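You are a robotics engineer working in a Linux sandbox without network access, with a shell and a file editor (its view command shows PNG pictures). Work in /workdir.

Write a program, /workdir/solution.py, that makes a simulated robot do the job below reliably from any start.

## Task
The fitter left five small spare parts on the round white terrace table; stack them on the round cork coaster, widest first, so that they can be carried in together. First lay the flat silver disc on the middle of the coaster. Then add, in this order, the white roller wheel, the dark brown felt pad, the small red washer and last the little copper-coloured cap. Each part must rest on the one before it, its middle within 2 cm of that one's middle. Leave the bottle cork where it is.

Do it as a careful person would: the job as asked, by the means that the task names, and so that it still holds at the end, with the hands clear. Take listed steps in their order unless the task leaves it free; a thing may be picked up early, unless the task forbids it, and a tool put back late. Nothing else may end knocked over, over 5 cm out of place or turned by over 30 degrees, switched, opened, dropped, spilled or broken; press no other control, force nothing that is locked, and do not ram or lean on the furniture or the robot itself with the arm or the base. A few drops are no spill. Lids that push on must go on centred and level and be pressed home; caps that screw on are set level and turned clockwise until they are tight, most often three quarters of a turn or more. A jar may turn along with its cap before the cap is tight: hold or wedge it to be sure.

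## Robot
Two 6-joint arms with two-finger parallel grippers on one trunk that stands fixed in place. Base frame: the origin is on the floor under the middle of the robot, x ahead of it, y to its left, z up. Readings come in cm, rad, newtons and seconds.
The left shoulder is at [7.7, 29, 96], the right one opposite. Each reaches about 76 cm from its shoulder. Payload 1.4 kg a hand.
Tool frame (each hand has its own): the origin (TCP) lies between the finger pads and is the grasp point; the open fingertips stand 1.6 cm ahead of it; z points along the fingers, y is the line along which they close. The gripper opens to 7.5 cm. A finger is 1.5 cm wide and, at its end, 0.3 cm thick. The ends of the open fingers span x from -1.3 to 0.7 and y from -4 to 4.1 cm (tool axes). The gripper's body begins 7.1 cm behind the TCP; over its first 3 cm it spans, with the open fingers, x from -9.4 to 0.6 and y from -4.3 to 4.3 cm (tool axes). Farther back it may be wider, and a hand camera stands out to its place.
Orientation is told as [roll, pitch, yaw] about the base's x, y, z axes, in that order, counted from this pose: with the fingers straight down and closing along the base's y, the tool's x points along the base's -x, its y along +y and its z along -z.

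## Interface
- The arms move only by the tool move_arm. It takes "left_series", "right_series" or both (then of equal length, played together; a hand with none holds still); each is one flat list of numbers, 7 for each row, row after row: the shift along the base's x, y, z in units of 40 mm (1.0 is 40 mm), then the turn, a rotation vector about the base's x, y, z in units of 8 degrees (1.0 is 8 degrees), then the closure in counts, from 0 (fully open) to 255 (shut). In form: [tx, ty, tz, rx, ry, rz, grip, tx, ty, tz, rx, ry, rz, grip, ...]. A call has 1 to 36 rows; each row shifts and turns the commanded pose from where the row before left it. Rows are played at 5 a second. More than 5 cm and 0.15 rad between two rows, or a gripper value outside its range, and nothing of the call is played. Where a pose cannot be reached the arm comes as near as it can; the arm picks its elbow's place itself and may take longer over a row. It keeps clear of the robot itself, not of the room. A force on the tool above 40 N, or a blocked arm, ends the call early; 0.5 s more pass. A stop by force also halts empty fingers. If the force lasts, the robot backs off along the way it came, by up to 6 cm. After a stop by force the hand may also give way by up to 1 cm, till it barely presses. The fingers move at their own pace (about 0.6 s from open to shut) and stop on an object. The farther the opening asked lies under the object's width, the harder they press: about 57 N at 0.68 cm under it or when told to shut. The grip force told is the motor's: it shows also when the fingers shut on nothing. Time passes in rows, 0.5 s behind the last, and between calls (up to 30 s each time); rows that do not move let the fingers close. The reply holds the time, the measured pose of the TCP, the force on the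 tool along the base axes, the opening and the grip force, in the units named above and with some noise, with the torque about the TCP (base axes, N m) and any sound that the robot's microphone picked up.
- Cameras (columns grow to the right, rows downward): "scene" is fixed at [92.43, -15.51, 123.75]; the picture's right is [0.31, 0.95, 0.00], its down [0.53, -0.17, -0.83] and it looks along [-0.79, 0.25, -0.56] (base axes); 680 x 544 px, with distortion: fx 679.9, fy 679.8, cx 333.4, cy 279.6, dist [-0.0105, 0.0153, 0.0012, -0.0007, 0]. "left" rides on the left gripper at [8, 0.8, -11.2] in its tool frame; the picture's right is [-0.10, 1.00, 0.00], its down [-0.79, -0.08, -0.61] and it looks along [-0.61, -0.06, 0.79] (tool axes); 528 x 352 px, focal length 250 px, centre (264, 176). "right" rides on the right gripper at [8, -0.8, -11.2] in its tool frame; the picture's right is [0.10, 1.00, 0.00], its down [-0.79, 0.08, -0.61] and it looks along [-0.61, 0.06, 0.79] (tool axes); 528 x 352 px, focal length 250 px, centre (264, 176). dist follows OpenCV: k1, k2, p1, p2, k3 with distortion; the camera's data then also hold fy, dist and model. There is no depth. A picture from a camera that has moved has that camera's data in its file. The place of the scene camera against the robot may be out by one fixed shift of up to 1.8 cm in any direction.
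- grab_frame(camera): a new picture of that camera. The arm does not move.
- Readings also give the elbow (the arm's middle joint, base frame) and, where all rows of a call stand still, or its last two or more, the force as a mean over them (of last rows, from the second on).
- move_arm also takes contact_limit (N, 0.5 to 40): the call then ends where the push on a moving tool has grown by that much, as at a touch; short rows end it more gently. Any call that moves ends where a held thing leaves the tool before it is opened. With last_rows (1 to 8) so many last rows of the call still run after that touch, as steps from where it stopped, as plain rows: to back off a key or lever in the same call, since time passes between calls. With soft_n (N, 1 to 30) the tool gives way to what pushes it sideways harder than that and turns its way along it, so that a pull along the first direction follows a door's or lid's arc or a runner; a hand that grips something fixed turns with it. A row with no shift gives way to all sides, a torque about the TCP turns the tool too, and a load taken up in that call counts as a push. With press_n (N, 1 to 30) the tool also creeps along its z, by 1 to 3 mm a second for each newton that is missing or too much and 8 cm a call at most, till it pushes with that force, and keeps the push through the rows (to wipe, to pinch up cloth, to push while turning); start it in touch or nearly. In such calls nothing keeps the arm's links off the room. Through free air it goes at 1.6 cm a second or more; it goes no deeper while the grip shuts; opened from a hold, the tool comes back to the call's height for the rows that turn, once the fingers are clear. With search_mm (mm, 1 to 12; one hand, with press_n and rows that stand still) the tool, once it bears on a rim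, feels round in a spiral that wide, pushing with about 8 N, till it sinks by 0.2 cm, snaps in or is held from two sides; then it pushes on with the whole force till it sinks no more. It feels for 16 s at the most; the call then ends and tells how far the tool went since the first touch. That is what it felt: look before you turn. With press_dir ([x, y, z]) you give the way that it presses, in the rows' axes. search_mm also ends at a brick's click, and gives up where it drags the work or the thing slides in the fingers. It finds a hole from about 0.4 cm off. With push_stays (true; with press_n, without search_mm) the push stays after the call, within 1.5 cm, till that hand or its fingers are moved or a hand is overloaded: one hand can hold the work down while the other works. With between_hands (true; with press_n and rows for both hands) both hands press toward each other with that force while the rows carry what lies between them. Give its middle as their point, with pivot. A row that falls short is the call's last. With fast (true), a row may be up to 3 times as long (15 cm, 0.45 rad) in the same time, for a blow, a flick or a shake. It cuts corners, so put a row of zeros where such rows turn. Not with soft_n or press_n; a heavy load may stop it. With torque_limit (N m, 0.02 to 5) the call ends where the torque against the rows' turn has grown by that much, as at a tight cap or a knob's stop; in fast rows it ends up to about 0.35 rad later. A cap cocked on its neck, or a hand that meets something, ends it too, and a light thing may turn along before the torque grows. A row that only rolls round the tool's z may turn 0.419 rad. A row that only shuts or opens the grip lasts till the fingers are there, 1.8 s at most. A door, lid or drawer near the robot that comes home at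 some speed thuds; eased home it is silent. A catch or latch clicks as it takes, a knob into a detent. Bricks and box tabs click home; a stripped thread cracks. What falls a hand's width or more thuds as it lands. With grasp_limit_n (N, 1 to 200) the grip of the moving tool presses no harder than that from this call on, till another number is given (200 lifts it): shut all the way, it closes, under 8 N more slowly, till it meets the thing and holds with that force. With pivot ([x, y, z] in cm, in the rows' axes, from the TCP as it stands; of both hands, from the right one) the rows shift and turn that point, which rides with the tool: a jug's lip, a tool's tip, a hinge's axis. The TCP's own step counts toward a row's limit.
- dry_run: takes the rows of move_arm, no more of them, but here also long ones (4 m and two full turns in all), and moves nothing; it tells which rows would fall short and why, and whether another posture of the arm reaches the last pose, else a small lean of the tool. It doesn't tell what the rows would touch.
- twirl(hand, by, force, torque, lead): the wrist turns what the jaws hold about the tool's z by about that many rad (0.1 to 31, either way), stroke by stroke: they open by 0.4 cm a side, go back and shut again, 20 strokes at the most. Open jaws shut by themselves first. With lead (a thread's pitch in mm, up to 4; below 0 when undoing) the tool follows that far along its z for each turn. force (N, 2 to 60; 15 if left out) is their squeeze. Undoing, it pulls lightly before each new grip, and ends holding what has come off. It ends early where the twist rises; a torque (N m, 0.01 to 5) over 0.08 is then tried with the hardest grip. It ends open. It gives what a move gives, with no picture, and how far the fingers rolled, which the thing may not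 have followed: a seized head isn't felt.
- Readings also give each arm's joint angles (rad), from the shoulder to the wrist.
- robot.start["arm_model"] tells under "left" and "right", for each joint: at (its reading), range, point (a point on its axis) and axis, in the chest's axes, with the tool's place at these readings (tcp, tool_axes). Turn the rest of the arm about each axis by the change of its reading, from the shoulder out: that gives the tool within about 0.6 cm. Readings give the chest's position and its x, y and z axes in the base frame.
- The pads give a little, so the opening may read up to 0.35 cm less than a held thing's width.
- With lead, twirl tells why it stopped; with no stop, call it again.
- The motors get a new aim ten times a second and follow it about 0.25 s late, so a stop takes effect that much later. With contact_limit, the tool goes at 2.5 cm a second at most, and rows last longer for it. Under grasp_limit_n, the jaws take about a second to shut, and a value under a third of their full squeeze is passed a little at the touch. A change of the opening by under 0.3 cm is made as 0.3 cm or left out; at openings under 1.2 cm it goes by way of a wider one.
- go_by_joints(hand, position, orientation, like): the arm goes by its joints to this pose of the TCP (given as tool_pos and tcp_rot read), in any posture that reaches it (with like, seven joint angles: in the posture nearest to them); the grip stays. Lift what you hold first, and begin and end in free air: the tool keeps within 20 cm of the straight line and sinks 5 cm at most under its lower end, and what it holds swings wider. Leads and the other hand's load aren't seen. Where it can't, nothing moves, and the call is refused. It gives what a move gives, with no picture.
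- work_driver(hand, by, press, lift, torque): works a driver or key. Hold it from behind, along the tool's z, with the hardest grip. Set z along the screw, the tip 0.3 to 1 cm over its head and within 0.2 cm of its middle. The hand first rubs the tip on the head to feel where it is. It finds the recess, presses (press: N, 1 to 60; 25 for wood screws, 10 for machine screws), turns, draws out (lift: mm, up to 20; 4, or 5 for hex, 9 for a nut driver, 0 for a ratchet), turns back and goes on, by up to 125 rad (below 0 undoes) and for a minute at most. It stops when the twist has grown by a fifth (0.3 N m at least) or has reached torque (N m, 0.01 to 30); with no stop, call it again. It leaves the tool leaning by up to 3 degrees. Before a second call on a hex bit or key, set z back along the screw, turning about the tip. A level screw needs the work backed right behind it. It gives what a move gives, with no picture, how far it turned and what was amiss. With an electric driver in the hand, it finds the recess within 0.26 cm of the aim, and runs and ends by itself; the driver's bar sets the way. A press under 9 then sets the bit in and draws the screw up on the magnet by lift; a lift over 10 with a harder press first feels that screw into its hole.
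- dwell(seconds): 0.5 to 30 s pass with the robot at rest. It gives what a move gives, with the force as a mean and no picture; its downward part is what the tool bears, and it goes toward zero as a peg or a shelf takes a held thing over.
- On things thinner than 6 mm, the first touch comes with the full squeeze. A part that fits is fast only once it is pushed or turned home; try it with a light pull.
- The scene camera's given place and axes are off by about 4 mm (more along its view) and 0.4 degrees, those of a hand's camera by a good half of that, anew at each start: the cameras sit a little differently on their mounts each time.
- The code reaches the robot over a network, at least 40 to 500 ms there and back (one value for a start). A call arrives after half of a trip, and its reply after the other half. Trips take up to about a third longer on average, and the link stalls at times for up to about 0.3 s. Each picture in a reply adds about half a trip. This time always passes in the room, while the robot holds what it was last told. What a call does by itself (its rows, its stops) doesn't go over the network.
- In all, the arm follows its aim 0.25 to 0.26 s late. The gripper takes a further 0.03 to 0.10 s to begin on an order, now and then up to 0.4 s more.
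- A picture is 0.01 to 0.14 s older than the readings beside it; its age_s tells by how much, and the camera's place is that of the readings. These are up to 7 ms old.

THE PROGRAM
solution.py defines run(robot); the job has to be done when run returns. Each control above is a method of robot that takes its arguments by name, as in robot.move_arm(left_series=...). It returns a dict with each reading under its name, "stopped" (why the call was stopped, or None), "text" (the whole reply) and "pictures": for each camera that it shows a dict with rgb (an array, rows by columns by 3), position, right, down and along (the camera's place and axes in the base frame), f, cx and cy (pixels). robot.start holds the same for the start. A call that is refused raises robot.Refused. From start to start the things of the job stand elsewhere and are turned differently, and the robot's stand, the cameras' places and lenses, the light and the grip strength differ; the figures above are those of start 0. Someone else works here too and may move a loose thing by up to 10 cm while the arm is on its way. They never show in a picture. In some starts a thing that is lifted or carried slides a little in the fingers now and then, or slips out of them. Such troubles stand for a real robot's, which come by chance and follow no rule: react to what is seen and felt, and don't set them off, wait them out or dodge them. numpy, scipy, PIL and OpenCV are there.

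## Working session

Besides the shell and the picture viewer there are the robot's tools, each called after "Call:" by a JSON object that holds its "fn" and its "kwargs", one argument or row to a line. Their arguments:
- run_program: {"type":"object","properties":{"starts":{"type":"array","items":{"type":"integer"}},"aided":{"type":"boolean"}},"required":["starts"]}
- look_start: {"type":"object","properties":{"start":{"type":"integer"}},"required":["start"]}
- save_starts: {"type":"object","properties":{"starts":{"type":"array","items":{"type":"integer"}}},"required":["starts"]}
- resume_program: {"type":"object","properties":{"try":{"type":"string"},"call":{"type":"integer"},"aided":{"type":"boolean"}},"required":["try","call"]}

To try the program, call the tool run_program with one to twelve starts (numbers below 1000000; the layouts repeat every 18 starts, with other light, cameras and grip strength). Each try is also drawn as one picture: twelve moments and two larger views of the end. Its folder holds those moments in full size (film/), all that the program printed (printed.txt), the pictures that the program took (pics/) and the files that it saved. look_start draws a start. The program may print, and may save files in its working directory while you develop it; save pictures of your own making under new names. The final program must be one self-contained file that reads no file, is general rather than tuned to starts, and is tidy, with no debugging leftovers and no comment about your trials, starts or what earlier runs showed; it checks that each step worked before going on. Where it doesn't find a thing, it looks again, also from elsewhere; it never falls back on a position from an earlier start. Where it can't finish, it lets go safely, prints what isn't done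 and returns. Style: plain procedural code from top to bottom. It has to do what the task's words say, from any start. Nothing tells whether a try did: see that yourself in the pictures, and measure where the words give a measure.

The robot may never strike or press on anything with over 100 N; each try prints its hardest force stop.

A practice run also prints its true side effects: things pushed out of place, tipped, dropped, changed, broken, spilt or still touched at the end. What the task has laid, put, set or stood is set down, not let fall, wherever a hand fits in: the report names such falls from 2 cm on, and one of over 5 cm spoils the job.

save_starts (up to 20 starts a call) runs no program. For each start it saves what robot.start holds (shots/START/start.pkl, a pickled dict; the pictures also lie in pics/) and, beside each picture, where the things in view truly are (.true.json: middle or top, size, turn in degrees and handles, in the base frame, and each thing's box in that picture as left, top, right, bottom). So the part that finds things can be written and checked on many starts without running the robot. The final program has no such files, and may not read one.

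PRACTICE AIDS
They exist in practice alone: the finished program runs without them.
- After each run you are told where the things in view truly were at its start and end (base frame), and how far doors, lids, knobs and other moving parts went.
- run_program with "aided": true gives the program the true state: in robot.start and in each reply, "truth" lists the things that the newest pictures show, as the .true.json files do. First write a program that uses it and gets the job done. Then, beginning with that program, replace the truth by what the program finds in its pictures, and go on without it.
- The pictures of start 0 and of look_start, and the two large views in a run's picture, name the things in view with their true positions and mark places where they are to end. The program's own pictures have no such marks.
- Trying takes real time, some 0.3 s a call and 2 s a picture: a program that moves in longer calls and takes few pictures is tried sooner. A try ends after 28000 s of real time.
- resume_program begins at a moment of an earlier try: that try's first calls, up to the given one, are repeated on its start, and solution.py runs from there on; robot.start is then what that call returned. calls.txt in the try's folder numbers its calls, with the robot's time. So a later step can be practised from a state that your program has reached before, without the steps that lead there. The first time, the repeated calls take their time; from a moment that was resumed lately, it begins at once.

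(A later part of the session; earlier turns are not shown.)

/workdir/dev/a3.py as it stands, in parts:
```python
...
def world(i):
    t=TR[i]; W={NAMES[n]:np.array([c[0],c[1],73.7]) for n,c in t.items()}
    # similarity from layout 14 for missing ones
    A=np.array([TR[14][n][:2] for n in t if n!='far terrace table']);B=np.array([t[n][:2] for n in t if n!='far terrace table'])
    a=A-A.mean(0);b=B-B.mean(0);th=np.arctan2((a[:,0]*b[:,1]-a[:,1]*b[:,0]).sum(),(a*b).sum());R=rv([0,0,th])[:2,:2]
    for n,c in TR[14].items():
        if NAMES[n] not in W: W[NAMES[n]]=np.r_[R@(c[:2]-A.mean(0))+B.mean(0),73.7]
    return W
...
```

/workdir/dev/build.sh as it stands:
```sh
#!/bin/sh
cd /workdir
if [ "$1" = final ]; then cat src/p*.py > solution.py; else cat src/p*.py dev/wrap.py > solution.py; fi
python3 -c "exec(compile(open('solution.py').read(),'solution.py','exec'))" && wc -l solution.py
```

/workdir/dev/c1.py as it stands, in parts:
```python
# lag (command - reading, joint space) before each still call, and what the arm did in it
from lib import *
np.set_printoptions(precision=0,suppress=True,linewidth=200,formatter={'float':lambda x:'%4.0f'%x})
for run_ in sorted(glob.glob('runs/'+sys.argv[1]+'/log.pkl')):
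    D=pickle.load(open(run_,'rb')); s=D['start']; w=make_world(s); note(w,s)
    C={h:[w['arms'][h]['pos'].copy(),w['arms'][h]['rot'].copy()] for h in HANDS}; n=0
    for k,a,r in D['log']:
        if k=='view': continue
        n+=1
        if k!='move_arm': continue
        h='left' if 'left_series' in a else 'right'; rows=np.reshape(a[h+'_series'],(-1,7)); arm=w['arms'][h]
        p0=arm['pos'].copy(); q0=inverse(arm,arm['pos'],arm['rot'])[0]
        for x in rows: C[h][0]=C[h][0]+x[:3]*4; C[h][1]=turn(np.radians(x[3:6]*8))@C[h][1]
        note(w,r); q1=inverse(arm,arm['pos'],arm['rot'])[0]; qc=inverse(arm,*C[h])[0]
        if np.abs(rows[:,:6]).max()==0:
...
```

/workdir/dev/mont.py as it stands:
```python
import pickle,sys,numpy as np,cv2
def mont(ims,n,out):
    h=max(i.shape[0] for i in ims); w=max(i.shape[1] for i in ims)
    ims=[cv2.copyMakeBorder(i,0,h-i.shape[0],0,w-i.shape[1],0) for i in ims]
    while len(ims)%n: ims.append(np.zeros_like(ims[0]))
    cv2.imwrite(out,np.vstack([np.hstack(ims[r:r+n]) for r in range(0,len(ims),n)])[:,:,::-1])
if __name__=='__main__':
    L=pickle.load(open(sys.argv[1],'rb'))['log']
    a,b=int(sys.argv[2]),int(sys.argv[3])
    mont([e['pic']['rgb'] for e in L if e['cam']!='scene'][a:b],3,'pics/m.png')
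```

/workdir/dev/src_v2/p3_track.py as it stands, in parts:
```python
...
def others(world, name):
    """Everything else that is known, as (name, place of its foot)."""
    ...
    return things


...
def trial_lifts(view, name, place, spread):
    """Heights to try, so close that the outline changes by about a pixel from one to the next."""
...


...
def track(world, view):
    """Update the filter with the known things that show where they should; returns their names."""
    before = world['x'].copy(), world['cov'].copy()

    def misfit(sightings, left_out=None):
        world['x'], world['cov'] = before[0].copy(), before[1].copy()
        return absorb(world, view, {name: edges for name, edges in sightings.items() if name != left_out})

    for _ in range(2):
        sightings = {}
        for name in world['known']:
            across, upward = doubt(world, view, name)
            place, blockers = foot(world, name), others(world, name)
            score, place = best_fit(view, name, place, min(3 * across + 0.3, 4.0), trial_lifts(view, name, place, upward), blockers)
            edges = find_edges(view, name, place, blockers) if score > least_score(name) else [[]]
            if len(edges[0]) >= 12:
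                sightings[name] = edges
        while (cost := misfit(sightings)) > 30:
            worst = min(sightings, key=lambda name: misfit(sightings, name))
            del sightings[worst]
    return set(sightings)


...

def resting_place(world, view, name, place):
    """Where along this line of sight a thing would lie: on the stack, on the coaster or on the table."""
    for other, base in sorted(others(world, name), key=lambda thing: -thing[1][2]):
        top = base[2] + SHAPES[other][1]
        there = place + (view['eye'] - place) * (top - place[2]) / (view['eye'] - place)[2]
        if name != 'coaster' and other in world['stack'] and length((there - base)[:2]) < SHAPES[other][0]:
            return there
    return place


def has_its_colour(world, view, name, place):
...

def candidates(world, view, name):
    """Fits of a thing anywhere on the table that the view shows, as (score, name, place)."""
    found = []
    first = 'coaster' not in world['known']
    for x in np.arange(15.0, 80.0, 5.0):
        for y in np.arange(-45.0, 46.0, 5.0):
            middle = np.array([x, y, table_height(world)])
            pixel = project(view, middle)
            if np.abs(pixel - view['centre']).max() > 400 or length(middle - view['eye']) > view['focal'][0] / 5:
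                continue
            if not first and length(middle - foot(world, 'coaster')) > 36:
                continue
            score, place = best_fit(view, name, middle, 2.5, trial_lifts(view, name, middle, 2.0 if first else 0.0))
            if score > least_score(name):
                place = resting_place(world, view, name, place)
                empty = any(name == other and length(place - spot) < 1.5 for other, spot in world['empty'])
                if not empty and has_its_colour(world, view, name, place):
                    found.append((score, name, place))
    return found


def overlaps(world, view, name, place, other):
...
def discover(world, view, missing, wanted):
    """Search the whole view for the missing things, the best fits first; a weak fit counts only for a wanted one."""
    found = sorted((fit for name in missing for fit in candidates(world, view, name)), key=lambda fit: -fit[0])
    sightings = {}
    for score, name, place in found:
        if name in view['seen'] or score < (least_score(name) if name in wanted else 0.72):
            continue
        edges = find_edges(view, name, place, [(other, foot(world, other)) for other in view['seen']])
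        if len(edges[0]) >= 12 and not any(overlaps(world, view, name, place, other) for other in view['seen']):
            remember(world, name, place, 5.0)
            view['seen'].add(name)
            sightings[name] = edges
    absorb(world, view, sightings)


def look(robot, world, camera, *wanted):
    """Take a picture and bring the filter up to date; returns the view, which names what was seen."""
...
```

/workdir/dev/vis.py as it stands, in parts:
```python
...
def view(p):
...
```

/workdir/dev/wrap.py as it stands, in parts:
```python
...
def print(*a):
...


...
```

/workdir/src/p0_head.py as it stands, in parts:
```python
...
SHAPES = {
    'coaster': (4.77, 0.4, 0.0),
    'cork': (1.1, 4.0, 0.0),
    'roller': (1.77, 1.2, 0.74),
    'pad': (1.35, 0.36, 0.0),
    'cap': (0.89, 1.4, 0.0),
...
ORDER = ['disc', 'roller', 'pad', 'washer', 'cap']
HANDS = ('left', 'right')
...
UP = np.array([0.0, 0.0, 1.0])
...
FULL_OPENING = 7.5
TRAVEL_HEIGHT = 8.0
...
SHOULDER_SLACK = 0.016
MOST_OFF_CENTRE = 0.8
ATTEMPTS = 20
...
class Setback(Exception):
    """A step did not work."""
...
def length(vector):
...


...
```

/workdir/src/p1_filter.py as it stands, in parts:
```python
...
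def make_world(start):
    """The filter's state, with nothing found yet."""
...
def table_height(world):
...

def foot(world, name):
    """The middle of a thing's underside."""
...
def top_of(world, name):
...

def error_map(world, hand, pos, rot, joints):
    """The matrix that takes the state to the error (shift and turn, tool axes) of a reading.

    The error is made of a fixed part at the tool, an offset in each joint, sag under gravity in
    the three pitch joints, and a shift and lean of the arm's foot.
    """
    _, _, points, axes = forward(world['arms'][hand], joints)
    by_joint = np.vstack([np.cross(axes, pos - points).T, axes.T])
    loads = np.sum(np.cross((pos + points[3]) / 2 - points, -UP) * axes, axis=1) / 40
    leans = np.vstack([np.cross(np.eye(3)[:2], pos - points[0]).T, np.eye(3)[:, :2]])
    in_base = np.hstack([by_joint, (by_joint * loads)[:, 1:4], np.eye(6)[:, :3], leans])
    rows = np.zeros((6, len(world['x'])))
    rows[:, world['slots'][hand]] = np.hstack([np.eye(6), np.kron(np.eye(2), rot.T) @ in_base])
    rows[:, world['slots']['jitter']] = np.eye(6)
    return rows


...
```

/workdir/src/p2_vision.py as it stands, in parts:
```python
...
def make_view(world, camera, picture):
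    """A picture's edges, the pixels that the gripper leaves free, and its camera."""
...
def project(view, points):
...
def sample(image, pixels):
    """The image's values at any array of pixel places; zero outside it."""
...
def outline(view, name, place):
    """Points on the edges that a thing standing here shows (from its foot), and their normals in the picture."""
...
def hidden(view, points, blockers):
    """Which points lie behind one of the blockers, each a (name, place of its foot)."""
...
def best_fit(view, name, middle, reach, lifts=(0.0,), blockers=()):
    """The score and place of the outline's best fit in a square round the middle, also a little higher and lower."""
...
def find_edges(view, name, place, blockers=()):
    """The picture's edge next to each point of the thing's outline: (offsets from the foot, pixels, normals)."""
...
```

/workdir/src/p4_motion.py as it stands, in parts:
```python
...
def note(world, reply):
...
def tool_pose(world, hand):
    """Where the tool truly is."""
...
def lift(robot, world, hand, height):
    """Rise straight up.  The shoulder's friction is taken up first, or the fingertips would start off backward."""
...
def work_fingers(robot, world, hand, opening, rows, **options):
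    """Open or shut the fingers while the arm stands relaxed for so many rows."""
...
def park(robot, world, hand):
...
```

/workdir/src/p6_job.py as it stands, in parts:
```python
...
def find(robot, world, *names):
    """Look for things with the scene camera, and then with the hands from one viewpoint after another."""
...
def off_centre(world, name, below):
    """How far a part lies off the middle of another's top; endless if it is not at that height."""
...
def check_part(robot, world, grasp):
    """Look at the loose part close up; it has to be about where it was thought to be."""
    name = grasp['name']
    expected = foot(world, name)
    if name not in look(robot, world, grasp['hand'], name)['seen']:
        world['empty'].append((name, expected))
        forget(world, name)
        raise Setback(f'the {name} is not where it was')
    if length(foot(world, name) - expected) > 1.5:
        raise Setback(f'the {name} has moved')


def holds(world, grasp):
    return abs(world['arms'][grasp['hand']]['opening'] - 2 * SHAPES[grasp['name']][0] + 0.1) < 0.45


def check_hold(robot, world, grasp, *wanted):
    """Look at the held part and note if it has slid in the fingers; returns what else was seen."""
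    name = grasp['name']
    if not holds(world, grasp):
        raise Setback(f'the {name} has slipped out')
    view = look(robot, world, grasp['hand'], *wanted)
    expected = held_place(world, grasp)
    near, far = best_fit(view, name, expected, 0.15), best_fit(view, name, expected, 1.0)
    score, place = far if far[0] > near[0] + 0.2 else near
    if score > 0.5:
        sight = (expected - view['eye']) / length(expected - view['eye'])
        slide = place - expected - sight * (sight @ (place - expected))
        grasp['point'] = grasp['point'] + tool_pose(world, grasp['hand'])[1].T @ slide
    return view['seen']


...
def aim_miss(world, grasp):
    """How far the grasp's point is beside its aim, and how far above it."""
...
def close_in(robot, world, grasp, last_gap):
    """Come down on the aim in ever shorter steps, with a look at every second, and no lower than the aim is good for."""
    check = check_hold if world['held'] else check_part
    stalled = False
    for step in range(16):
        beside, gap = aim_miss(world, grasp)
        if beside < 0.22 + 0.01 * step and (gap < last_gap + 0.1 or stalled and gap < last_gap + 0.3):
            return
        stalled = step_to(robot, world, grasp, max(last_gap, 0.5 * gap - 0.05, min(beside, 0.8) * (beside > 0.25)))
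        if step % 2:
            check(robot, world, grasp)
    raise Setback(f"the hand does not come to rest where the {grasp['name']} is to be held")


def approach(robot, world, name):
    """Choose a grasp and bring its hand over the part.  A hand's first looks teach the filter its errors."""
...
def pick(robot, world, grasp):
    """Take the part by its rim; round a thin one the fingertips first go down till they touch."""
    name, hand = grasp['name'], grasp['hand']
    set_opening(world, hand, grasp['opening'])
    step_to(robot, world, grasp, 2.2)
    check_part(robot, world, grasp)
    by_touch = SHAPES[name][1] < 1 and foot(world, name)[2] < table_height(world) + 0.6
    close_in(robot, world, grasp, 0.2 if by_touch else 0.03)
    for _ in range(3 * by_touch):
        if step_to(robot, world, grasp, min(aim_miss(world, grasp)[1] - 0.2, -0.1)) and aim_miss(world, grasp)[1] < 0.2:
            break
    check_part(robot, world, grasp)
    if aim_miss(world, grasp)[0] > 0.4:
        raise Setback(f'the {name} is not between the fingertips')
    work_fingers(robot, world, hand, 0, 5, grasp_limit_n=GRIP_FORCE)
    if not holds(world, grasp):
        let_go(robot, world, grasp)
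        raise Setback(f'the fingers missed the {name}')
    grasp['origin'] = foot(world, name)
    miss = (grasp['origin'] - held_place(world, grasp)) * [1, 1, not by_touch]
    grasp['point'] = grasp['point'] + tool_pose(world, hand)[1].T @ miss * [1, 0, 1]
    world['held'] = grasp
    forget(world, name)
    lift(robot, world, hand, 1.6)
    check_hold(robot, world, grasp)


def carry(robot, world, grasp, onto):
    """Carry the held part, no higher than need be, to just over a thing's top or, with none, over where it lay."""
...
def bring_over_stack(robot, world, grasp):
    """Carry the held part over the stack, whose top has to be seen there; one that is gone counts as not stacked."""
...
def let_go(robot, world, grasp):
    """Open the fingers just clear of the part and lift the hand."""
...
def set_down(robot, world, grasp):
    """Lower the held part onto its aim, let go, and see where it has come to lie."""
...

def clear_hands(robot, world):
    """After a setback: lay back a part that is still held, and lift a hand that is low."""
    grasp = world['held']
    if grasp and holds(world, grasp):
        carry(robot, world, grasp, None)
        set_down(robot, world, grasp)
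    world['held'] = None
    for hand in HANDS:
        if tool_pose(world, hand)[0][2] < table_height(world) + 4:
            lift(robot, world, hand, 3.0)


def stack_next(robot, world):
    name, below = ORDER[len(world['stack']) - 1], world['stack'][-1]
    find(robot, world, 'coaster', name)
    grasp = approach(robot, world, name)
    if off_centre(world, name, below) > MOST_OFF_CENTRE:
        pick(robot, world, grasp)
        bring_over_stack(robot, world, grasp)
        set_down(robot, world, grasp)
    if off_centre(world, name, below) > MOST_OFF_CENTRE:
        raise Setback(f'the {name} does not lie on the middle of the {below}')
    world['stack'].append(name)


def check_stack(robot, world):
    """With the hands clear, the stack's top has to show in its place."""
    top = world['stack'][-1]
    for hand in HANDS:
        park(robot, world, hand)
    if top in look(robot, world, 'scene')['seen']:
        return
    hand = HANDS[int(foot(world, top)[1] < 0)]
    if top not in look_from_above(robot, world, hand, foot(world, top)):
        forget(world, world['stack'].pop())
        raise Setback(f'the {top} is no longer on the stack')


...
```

View /workdir/pics/m.png

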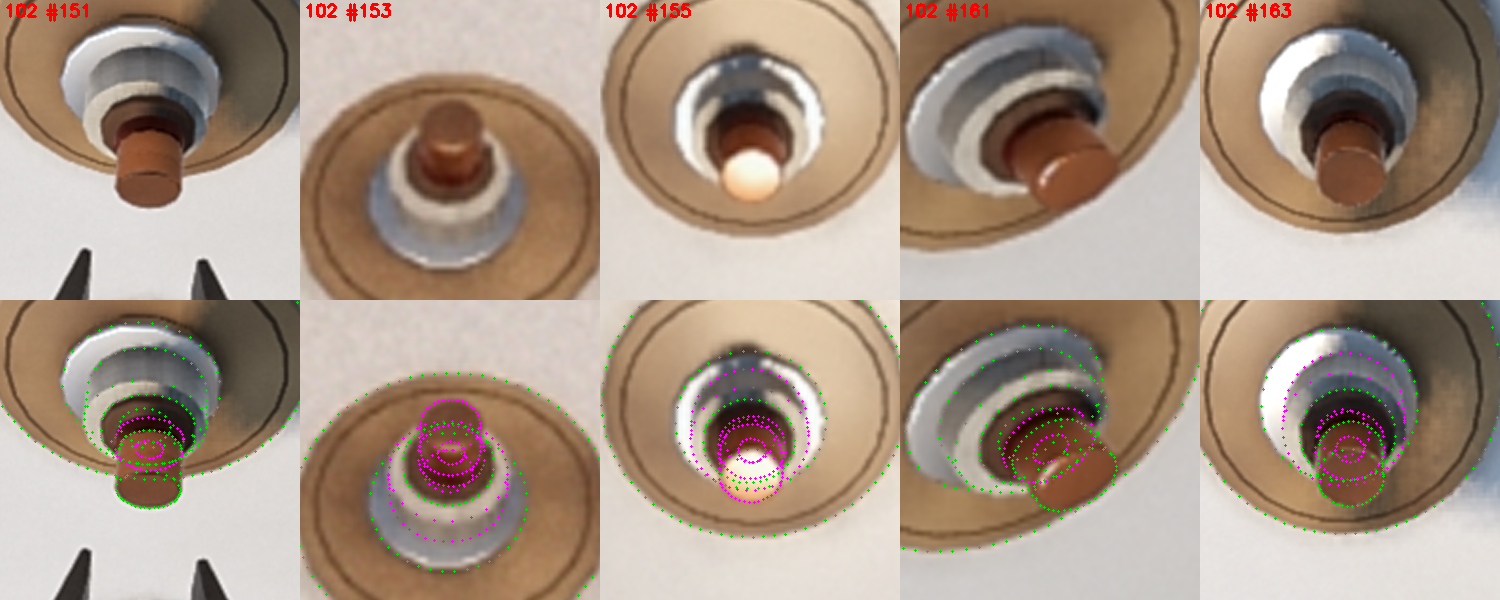

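```bash
cd /workdir; cat > dev/d1.py <<'EOF'
# scores of each part's outline on the stack, when it is there and when not
from lib import *
from collections import defaultdict
R=defaultdict(list)
for run_ in sorted(glob.glob('runs/'+sys.argv[1]+'/log.pkl')):
    D=pickle.load(open(run_,'rb')); s=D['start']; w=make_world(s); note(w,s); L=D['log']
    for i,(k,a,r) in enumerate(L):
        if k=='move_arm': note(w,r)
        if k=='grab_frame': pic=r['pictures'][a['camera']]
        if k!='view' or 'coaster' not in a['places']: continue
        P=a['places']; st=['coaster']
        for n in ORDER:
            if n in P and length((P[n]-P[st[-1]])[:2])<1 and abs(P[n][2]-P[st[-1]][2]-SHAPES[st[-1]][1])<.2 and not any(abs(arm['opening']-2*SHAPES[n][0])<.5 and not arm['pos'][2]>95 for arm in w['arms'].values()): st.append(n)
            else: break
        v=make_view(w,a['camera'],pic); v.update(eye=a['eye'],axes=a['axes'])
        top=P[st[-1]]+SHAPES[st[-1]][1]*UP
        for n,pl,there in [(st[-1],P[st[-1]],1)]+[(ORDER[len(st)-1],top,0)]*(len(st)<6) if len(st)<6 else [(st[-1],P[st[-1]],1)]:
            if not there and n in P and length(P[n]-top)<6: continue
            pts=pl+outline(v,n,pl)[0]; bl=[(o,p) for o,p in P.items() if o!=n]
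            if (sample(v['edge'],project(v,pts))[:,2]*~hidden(v,pts,bl)).mean()<.8: continue
            kind='scene' if a['camera']=='scene' else 'far' if length(pl-v['eye'])>20 else 'near'
            R[n,kind,there].append(best_fit(v,n,pl,.5,(0.,),bl)[0])
for k in sorted(R): print(k,len(R[k]),np.percentile(R[k],[0,10,50,90,100]))
EOF
OMP_NUM_THREADS=1 python3 dev/d1.py '00[89]*'; grep -A32 '== roller' runs/009_start100/trace.txt | tail -24 | cut -c1-220
```

```text
('cap', 'far', 0) 6 [0.49 0.49 0.53 0.56 0.57]
('cap', 'far', 1) 19 [0.51 0.53 0.64 0.7  0.76]
('cap', 'near', 1) 4 [0.71 0.71 0.75 0.79 0.8 ]
('cap', 'scene', 0) 6 [0.47 0.47 0.51 0.52 0.52]
('cap', 'scene', 1) 17 [0.47 0.48 0.53 0.72 0.76]
('coaster', 'far', 1) 31 [0.96 0.97 0.98 0.98 0.98]
('coaster', 'near', 1) 13 [0.94 0.95 0.96 0.97 0.97]
('coaster', 'scene', 1) 10 [0.97 0.98 0.98 0.98 0.98]
('disc', 'far', 0) 54 [-0.03  0.03  0.2   0.28  0.6 ]
('disc', 'far', 1) 40 [0.88 0.88 0.93 0.97 0.98]
('disc', 'near', 0) 2 [0.12 0.14 0.22 0.29 0.31]
('disc', 'near', 1) 11 [0.9  0.9  0.94 0.95 0.96]
('disc', 'scene', 0) 10 [-0.02 -0.01  0.03  0.1   0.12]
('disc', 'scene', 1) 6 [0.95 0.96 0.97 0.97 0.98]
('pad', 'far', 0) 3 [0.56 0.58 0.68 0.69 0.7 ]
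('pad', 'far', 1) 10 [0.87 0.87 0.96 0.97 0.98]
('pad', 'near', 1) 7 [0.81 0.87 0.95 0.97 0.97]
('roller', 'far', 0) 40 [0.31 0.32 0.36 0.4  0.47]
('roller', 'far', 1) 3 [0.82 0.82 0.83 0.91 0.93]
('roller', 'near', 0) 10 [0.27 0.31 0.34 0.43 0.43]
('roller', 'near', 1) 7 [0.81 0.84 0.88 0.9  0.91]
('roller', 'scene', 0) 6 [0.41 0.42 0.45 0.48 0.49]
('washer', 'far', 0) 12 [0.37 0.39 0.51 0.6  0.61]
('washer', 'far', 1) 6 [0.37 0.39 0.42 0.46 0.49]
('washer', 'scene', 1) 6 [0.49 0.49 0.5  0.52 0.52]
#53   look right z 73.49 coaster 0.93 cap 0.76 washer 0.93 disc 0.91 roller 0.80 | h 0.40 roll -0.1 miss [-0.21  0.19 -0.09] (0.1s)
#54 94s r cmd [0.36 0.19 0.46] got [ 0.06 -0.06  0.02] tip [ 43.5  -13.23] h 0.42 roll -0.2 tilt 17.9 | read z 76.16 w 5.21 F [ 0. -1.  1.] g 0 miss [-0.24  0.27 -0.1 ]
#55 97s r cmd [0. 0. 0.] got [ 0.01 -0.02  0.  ] tip [ 43.51 -13.25] h 0.42 roll -0.2 tilt 17.9 | read z 76.16 w 3.33 F [ 1. -0. -0.] g 12 miss [-0.24  0.29 -0.1 ]
#56 98s r cmd [0.36 0.05 2.26] got [-0.01  0.03  1.47] tip [ 43.5  -13.21] h 1.88 roll -0.1 tilt 18.1 | read z 77.63 w 3.33 F [ 0.  1. -2.] g 12
#57   look right z 73.50 coaster 0.96 cap 0.61 washer 0.93 disc 0.92 | h 1.81 roll -0.1 miss [ 9.26 12.1  -0.58] held 0.83 [0.06 0.04 0.  ] near 0.83 (0.1s)
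#58 102s r cmd [ 3.32 15.    0.68] got [ 3.89 15.03  1.86] tip [47.48  1.69] h 3.66 roll -0.2 tilt 19.0 | read z 79.52 w 3.33 F [-2. -3. -1.] g 12 miss [-0.53  0.34 -2.46]
#59   look right z 73.49 coaster 0.96 pad 0.95 cork 0.90 cap 0.88 disc 0.93 | h 3.72 roll -0.1 miss [-0.4   0.66 -2.52] held 0.89 [-0.02  0.    0.  ] near 0.89 (0.1s)
#60 104s r cmd [-0.66  0.3  -1.33] got [-0.68  0.29 -1.33] tip [46.81  1.6 ] h 2.42 roll -0.1 tilt 17.6 | read z 78.22 w 3.33 F [-4. -5.  0.] g 12 miss [ 0.03  0.   -1.21]
#61 105s r cmd [ 0.02  0.01 -0.66] got [ 0.03  0.32 -0.38] tip [46.85  1.93] h 2.04 roll -0.1 tilt 17.9 | read z 77.84 w 3.33 F [1. 1. 1.] g 12 miss [-0.2  -0.23 -0.83]
#62   look right z 73.50 coaster 0.97 pad 0.94 cork 0.85 cap 0.89 disc 0.90 | h 2.10 roll -0.0 miss [-0.2  -0.21 -0.89] held 0.93 [0.02 0.   0.  ] near 0.93 (0.1s)
#63 106s r cmd [-0.04 -0.28 -0.5 ] got [-0.14 -0.29 -0.63] tip [46.72  1.61] h 1.48 roll -0.2 tilt 17.5 | read z 77.22 w 3.33 F [1. 1. 1.] g 12 miss [ 0.09 -0.05 -0.27]
#64 108s r cmd [ 0.1   0.01 -0.18] got [-0.01 -0.08 -0.12] tip [46.7   1.54] h 1.36 roll -0.0 tilt 17.4 | read z 77.10 w 3.33 F [-3. -2.  1.] g 12 miss [ 0.16 -0.   -0.16]
#65   look right z 73.49 coaster 0.95 pad 0.95 cork 0.69 cap 0.90 disc 0.93 | h 1.37 roll 0.1 miss [ 0.16 -0.22 -0.16] held 0.80 [-0.05  0.    0.  ] near 0.80 (0.1s)
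#66 109s r cmd [ 0.27 -0.09  0.15] got [ 0.17  0.03 -0.05] tip [46.76  1.75] h 1.32 roll -0.1 tilt 17.7 | read z 77.06 w 3.33 F [-5. -4.  0.] g 12 miss [ 0.01 -0.15 -0.1 ]
#67 110s r cmd [-0.09  0.23  0.51] got [0.   0.05 0.05] tip [46.76  1.79] h 1.37 roll -0.1 tilt 17.7 | read z 77.11 w 3.33 F [-4. -3.  1.] g 12 miss [-0.02 -0.19 -0.15]
#68 112s r cmd [0. 0. 0.] got [0.   0.02 0.  ] tip [46.76  1.81] h 1.37 roll -0.1 tilt 17.7 | read z 77.11 w 4.55 F [-1. -1. -0.] g 0 miss [-0.03 -0.2  -0.14]
#69 114s r cmd [0.24 0.25 3.86] got [-0.13 -0.01  2.65] tip [46.63  1.8 ] h 4.01 roll 0.0 tilt 17.6 | read z 79.76 w 4.55 F [ 0.  0. -2.] g 0
#70   look right z 73.49 coaster 0.96 pad 0.93 cork 0.90 cap 0.89 disc 0.93 roller 0.83 | h 3.88 roll 0.2 miss [ 0.25 -0.03 -2.64] (0.1s)
** stacked disc [ 0.13 -0.05  0.06] roller [-0.03  0.28  0.02]
== pad: left tilt 15 swing 0 at [37.79 14.54 73.49] level -0.00 tip_shift [ 0.26  0.12 -0.22] (0.2s)
#71 119s r cmd [-21.64 -43.03  22.77] got [-21.09 -42.56  24.04] tip [ 25.   -39.29] h 28.14 roll -0.0 tilt 1.3 | read z 103.79 w 4.55 F [-1.  2. -3.] g 0
#72 123s l cmd [ 12.24 -25.17 -22.08] got [ 11.88 -24.77 -22.09] tip [37.12 15.09] h 6.00 roll 0.1 tilt 14.5 | read z 81.39 w 7.49 F [-3.  2.  1.] g 0 miss [ 0.51 -0.22 -6.  ]
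#73   look left z 73.45 coaster 0.81 pad 0.96 cork 0.76 cap 0.81 washer 0.92 disc 0.69 roller 0.60 | h 6.16 roll 0.2 miss [ 0.55 -0.34 -6.16] (0.1s)
#74 125s l cmd [ 0.37 -0.53 -3.97] got [ 0.89 -0.89 -3.6 ] tip [38.05 14.3 ] h 2.55 roll -0.1 tilt 15.5 | read z 77.77 w 4.48 F [ 1. -1.  0.] g 0 miss [-0.65  0.1  -2.56]
```

```bash
cd /workdir; cat > dev/d2.py <<'EOF'
# scores of the stack's top at the first look after the carry, and of the part after release
import glob,re,sys
from collections import defaultdict
ORDER=['coaster','disc','roller','pad','washer','cap']; A=defaultdict(list); B=defaultdict(list); H=defaultdict(list)
for f in sorted(glob.glob('runs/'+sys.argv[1]+'/trace.txt')):
    L=open(f).read().split('\n'); cnt=0
    for i,l in enumerate(L):
        if l.startswith('=='): name=l.split()[1][:-1]; cnt=0
        if ' held ' in l:
            cnt+=1; H[name].append(float(re.search(r'held (\S+)',l)[1]))
            if cnt==2:
                b=ORDER[ORDER.index(name)-1]; m=re.search(b+r' (\S+)',l); A[b].append(m[1] if m else '--')
        if l.startswith('**'):
            m=re.search(name+r' (\S+)',L[i-1]); B[name].append(m[1] if m else '--')
for k in A: print('below',k,*sorted(A[k]))
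for k in B: print('after',k,*sorted(B[k]))
for k in H: print('held',k,len(H[k]),*sorted(H[k])[:10])
EOF
python3 dev/d2.py '00[89]*'
```

```text
below coaster 0.93 0.93 0.93 0.94 0.94 0.95 0.95 0.96 0.96 0.96
below disc 0.90 0.92 0.93 0.93 0.94 0.95 0.95 0.96 0.96 0.96
below roller 0.81 0.84 0.86 0.86 0.87 0.88 0.88 0.88 0.90 0.91
below pad 0.81 0.91 0.94 0.95 0.95 0.96 0.96 0.96 0.97 0.97
below washer 0.80 0.81 0.82 0.83 0.84 0.85 0.85 0.85 0.87 0.88
after disc 0.90 0.90 0.92 0.94 0.94 0.94 0.94 0.95 0.95 0.96
after roller 0.78 0.83 0.85 0.86 0.87 0.88 0.88 0.89 0.91 0.95
after pad 0.90 0.94 0.95 0.96 0.96 0.96 0.97 0.97 0.97 0.97
after washer 0.84 0.84 0.87 0.87 0.88 0.89 0.90 0.91 0.92 0.93
after cap 0.69 0.69 0.71 0.71 0.72 0.76 0.76 0.76 0.77 0.78 0.79 0.80 0.80 0.81 0.83 0.84 0.86 0.88
held disc 42 0.71 0.75 0.83 0.84 0.85 0.87 0.9 0.9 0.91 0.92
held roller 37 0.76 0.77 0.8 0.8 0.82 0.82 0.83 0.83 0.83 0.84
held pad 41 0.84 0.86 0.87 0.87 0.88 0.88 0.88 0.88 0.89 0.89
held washer 36 0.66 0.71 0.73 0.75 0.75 0.76 0.76 0.78 0.8 0.8
held cap 43 0.73 0.75 0.8 0.81 0.81 0.82 0.82 0.82 0.82 0.84
```

```bash
cd /workdir; cat > dev/c2.py <<'EOF'
# z lag (reading - command) after downward steps
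from lib import *
A=[]
for run_ in sorted(glob.glob('runs/'+sys.argv[1]+'/log.pkl')):
    D=pickle.load(open(run_,'rb')); s=D['start']; w=make_world(s); note(w,s)
    C={h:w['arms'][h]['pos'].copy() for h in HANDS}; n=0
    for k,a,r in D['log']:
        if k=='view': continue
        n+=1
        if k!='move_arm': continue
        h='left' if 'left_series' in a else 'right'; rows=np.reshape(a[h+'_series'],(-1,7)); arm=w['arms'][h]
        p0=arm['pos'].copy(); d=rows[:,:3].sum(0)*4; C[h]+=d; note(w,r)
        if -6<d[2]<-.1 and arm['pos'][2]<82: A.append((arm['pos'][2]-C[h][2],d[2],arm['pos'][2]-p0[2],length((arm['pos']-arm['points'][0])[:2]),r[h+'_ft_force'][2]))
A=np.array(A); free=A[:,2]<-.1
print('moving',free.sum(),np.percentile(A[free,0],[0,10,50,90,99,100]))
print('stalled',(~free).sum(),np.percentile(A[~free,0],[0,10,50,90,99,100]))
print(A[np.argsort(-A[:,0])[:12]])
EOF
python3 dev/c2.py '00[89]*'; python3 dev/c1.py '009*' | awk '{print $NF}' | sort | uniq -c
```

```text
moving 421 [-0.75  0.29  0.51  0.76  0.91  1.09]
stalled 67 [-0.12  0.36  0.63  0.99  1.26  1.41]
[[ 1.41 -0.32 -0.01 53.72  5.5 ]
 [ 1.18 -0.2  -0.03 52.5   5.4 ]
 [ 1.1  -0.34 -0.02 53.73  5.8 ]
 [ 1.09 -1.31 -1.05 59.19  2.1 ]
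 [ 1.08 -0.24 -0.01 48.75  3.  ]
 [ 1.05 -0.2   0.   46.94  3.6 ]
 [ 1.02 -0.2  -0.01 44.24  3.3 ]
 [ 1.01 -0.39 -0.21 52.52  3.1 ]
 [ 0.99 -0.26 -0.04 48.53  2.5 ]
 [ 0.99 -0.2   0.01 44.22  3.2 ]
 [ 0.96 -1.21 -0.76 59.21  1.2 ]
 [ 0.95 -1.24 -0.89 59.78  2.1 ]]
      3 ***
      1 0.00
     14 0.01
     16 0.02
      6 0.03
      5 0.04
      7 0.05
      3 0.06
      2 0.09
      1 0.10
      1 0.12
      1 0.13
```

```bash
cd /workdir; cat > dev/ed.py <<'EOF'
def sub(f,a,b):
    s=open(f).read(); assert s.count(a)==1,(f,a,s.count(a)); open(f,'w').write(s.replace(a,b))
def func(f,name,new):
    """replace a whole top-level function"""
    import re
    s=open(f).read(); m=re.search(r'^def %s\(.*?(?=\n\n\n|\n?\Z)'%name,s,re.S|re.M); assert m,name
    open(f,'w').write(s[:m.start()]+new.strip('\n')+s[m.end():])
EOF
cd /workdir; python3 - <<'EOF'
import sys; sys.path.insert(0,'dev')
from ed import *
T='src/p3_track.py'; J='src/p6_job.py'
sub(T,"if score > least_score(name) else [[]]","if score > least_score(world, name, place) else [[]]")
func(T,'least_score','''
def least_score(world, name, place):
    """The stack's many rims pass for half of any outline; the white roller on the white table shows the least of its own."""
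    if name != 'coaster' and on_stack(world, place):
        return 0.64
    return 0.42 if name == 'roller' else 0.55
''')
func(T,'resting_place','''
def resting_place(world, view, place):
    """Where along this line of sight a part would lie: on the stack, on the coaster or on the table."""
    per_height = (view['eye'] - place) / (view['eye'] - place)[2]
    for other in reversed(world['stack']):
        there = place + per_height * (top_of(world, other)[2] - place[2])
        if length(there - top_of(world, other)) < SHAPES[other][0]:
            return there
    return place + per_height * (table_height(world) - place[2])
''')
func(T,'candidates','''
def candidates(world, view, name):
    """Fits of a thing anywhere on the table or the stack that the view shows, as (score, name, place)."""
    first = 'coaster' not in world['known']
    middles = [np.array([x, y, table_height(world)]) for x in range(15, 80, 5) for y in range(-45, 50, 5)]
    if not first:
        middles = [middle for middle in middles if length(middle - foot(world, 'coaster')) < 36]
    if name in ORDER:
        middles += [top_of(world, other) for other in world['stack'][1:]]
    found = []
    for middle in middles:
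        if np.abs(project(view, middle) - view['centre']).max() > 400 or length(middle - view['eye']) > view['focal'][0] / 5:
            continue
        score, place = best_fit(view, name, middle, 2.5, trial_lifts(view, name, middle, 2.0 if first else 0.0))
        if score > 0.4 and name != 'coaster':
            score, place = best_fit(view, name, resting_place(world, view, place), 0.3)
        empty = any(name == other and length(place - spot) < 1.5 for other, spot in world['empty'])
        if score > least_score(world, name, place) and not empty and has_its_colour(world, view, name, place):
            found.append((score, name, place))
    return found
''')
sub(T,"score < (least_score(name) if name in wanted else 0.72)","score < 0.72 and name not in wanted")
sub('src/p1_filter.py','''def error_map(''','''def on_stack(world, place):
    """Whether a place is higher than the coaster's top."""
    return place[2] > table_height(world) + SHAPES['coaster'][1] + 0.2


def error_map(''')
sub(J,"foot(world, name)[2] < table_height(world) + 0.6","not on_stack(world, foot(world, name))")
sub(J,'''        world['empty'].append((name, expected))
''','''        if not on_stack(world, expected):
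            world['empty'].append((name, expected))
''')
func(J,'holds','''
def holds(world, grasp):
    return world['arms'][grasp['hand']]['opening'] > 0.2
''')
sub(J,'''    if not holds(world, grasp):
        let_go(robot, world, grasp)
''','''    if abs(world['arms'][hand]['opening'] - 2 * SHAPES[name][0] + 0.1) > 0.45:
        let_go(robot, world, grasp)
''')
sub(J,'''    stalled = False
    for step in range(16):
        beside, gap = aim_miss(world, grasp)
        if beside < 0.22 + 0.01 * step and (gap < last_gap + 0.1 or stalled and gap < last_gap + 0.3):
            return
''','''    arm, stalled = world['arms'][grasp['hand']], False
    for step in range(16):
        beside, gap = aim_miss(world, grasp)
        if beside < 0.22 + 0.01 * step and (gap < last_gap + 0.1 or stalled and gap < last_gap + 0.3):
            return
        if stalled and arm['pos'][2] - arm['command'][0][2] > MOST_LAG:
            if world['held'] and beside < 0.5:
                return
            break
''')
sub('src/p0_head.py',"MOST_OFF_CENTRE","MOST_LAG = 1.5\nMOST_OFF_CENTRE")
func(J,'clear_hands','''
def clear_hands(robot, world):
    """After a setback: lay back a part that is still held, lift a hand that is low, and look for a part that fell."""
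    grasp = world['held']
    if grasp and holds(world, grasp):
        carry(robot, world, grasp, None)
        set_down(robot, world, grasp)
    for hand in HANDS:
        if tool_pose(world, hand)[0][2] < table_height(world) + TRAVEL_HEIGHT - 1:
            lift(robot, world, hand, 3.0)
    if world['held']:
        world['held'] = None
        work_fingers(robot, world, grasp['hand'], FULL_OPENING, 3)
        look(robot, world, grasp['hand'], grasp['name'])
''')
func(J,'stack_next','''
def count_as_stacked(world, name):
    below = world['stack'][-1]
    if off_centre(world, name, below) > MOST_OFF_CENTRE:
        raise Setback(f'the {name} does not lie on the middle of the {below}')
    world['stack'].append(name)


def stack_next(robot, world):
    name, below = ORDER[len(world['stack']) - 1], world['stack'][-1]
    find(robot, world, 'coaster', name)
    grasp = approach(robot, world, name)
    if off_centre(world, name, below) > MOST_OFF_CENTRE:
        pick(robot, world, grasp)
        bring_over_stack(robot, world, grasp)
        set_down(robot, world, grasp)
    count_as_stacked(world, name)
''')
func(J,'check_stack','''
def check_stack(robot, world):
    """With the hands parked, the last part must not show anywhere but on the stack."""
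    for hand in HANDS:
        park(robot, world, hand)
    top = world['stack'].pop()
    look(robot, world, 'scene')
    count_as_stacked(world, top)
''')
EOF
dev/build.sh; cat dev/b6.py; OMP_NUM_THREADS=1 python3 dev/b6.py | tail -30
```

```text
1127 solution.py
from lib import *
import time
from multiprocessing import Pool
class Fake:
    def __init__(s,p): s.p=p
    def grab_frame(s,camera): return {'pictures':{camera:s.p}}
def one(i):
    cv2.setNumThreads(1)
    s=pickle.load(open(f'shots/{i}/start.pkl','rb')); w=make_world(s); note(w,s); T=truth(i); t=time.time()
    v=look(Fake(s['pictures']['scene']),w,'scene','coaster',*ORDER)
    off=foot(w,'coaster')-T['coaster']
    e={n:length(foot(w,n)-T[n]-off) for n in w['known']}
    print(i,off,'%.0fs'%(time.time()-t),'missing',set(SHAPES)-v['seen'],'wrong',{n:foot(w,n) for n in e if e[n]>1},'max %.2f'%max(e.values()),flush=True)
with Pool(2) as p: R=p.map(one,range(58),1)
28 [ 0.5   1.03 -0.32] 12s missing {'cork'} wrong {} max 0.11
29 [-1.47  0.09 -1.02] 7s missing set() wrong {} max 0.19
31 [ 0.2  -0.6  -1.32] 4s missing set() wrong {} max 0.13
30 [-0.47  0.59 -0.22] 9s missing set() wrong {} max 0.22
32 [ 0.77 -0.85 -1.19] 4s missing set() wrong {} max 0.14
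34 [-0.45  0.04 -0.52] 6s missing set() wrong {} max 0.12
33 [ 0.3   0.29 -0.05] 10s missing {'cork'} wrong {} max 0.14
35 [-1.22  0.28 -0.82] 8s missing {'cork'} wrong {} max 0.14
36 [-0.35 -0.87 -0.89] 7s missing set() wrong {} max 0.23
37 [-0.77  0.32 -0.04] 9s missing set() wrong {} max 0.39
38 [-0.05 -0.77 -0.79] 12s missing {'cork'} wrong {} max 0.13
39 [-0.32 -0.63 -0.31] 9s missing set() wrong {} max 0.22
40 [-0.63 -1.03 -1.42] 4s missing set() wrong {} max 0.26
41 [ 0.16  1.3  -0.45] 10s missing set() wrong {} max 0.16
42 [-0.41 -0.52 -0.7 ] 11s missing {'cork'} wrong {} max 0.15
43 [-0.08  0.24 -0.3 ] 8s missing {'cork'} wrong {} max 0.27
44 [ 0.47 -0.34 -0.99] 8s missing {'cork'} wrong {} max 0.17
46 [ 0.05 -0.65 -0.98] 6s missing set() wrong {} max 0.20
45 [-0.03  1.37 -0.46] 11s missing {'cork'} wrong {} max 0.13
47 [-1.45  0.35 -1.21] 7s missing {'cork'} wrong {} max 0.15
48 [-0.11 -0.53 -0.47] 5s missing set() wrong {} max 0.16
49 [ 0.17  0.32 -0.74] 7s missing set() wrong {} max 0.14
50 [-0.6   0.66 -0.21] 12s missing {'cork'} wrong {} max 0.15
51 [-0.67  0.01 -1.13] 6s missing set() wrong {} max 0.24
52 [ 1.13  0.24 -0.96] 7s missing set() wrong {} max 0.15
53 [ 0.76 -0.71 -0.64] 6s missing set() wrong {} max 0.26
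54 [ 0.46  0.71 -1.76] 7s missing {'cork'} wrong {} max 0.26
55 [-0.4   0.63 -0.98] 7s missing set() wrong {} max 0.20
57 [-0.1   0.7  -0.71] 8s missing {'cork'} wrong {} max 0.17
56 [-1.11  0.49 -0.58] 10s missing set() wrong {} max 0.11
```

```bash
cd /workdir; python3 - <<'EOF'
import sys; sys.path.insert(0,'dev')
from ed import *
T='src/p3_track.py'
sub(T,'''            place, blockers = foot(world, name), others(world, name)
            score, place = best_fit(view, name, place, min(3 * across + 0.3, 4.0), trial_lifts(view, name, place, upward), blockers)
            edges = find_edges(view, name, place, blockers) if score > least_score(world, name, place) else [[]]
''','''            expected, blockers = foot(world, name), others(world, name)
            lifts = trial_lifts(view, name, expected, upward)
            score, place = best_fit(view, name, expected, min(3 * across + 0.3, 4.0), lifts, blockers)
            edges = find_edges(view, name, place, blockers) if score > least_score(world, name, expected) else [[]]
''')
EOF
dev/build.sh; OMP_NUM_THREADS=1 python3 dev/b6.py | grep -v "missing \(set()\|{'cork'}\) wrong {}"
```

```text
1128 solution.py
```

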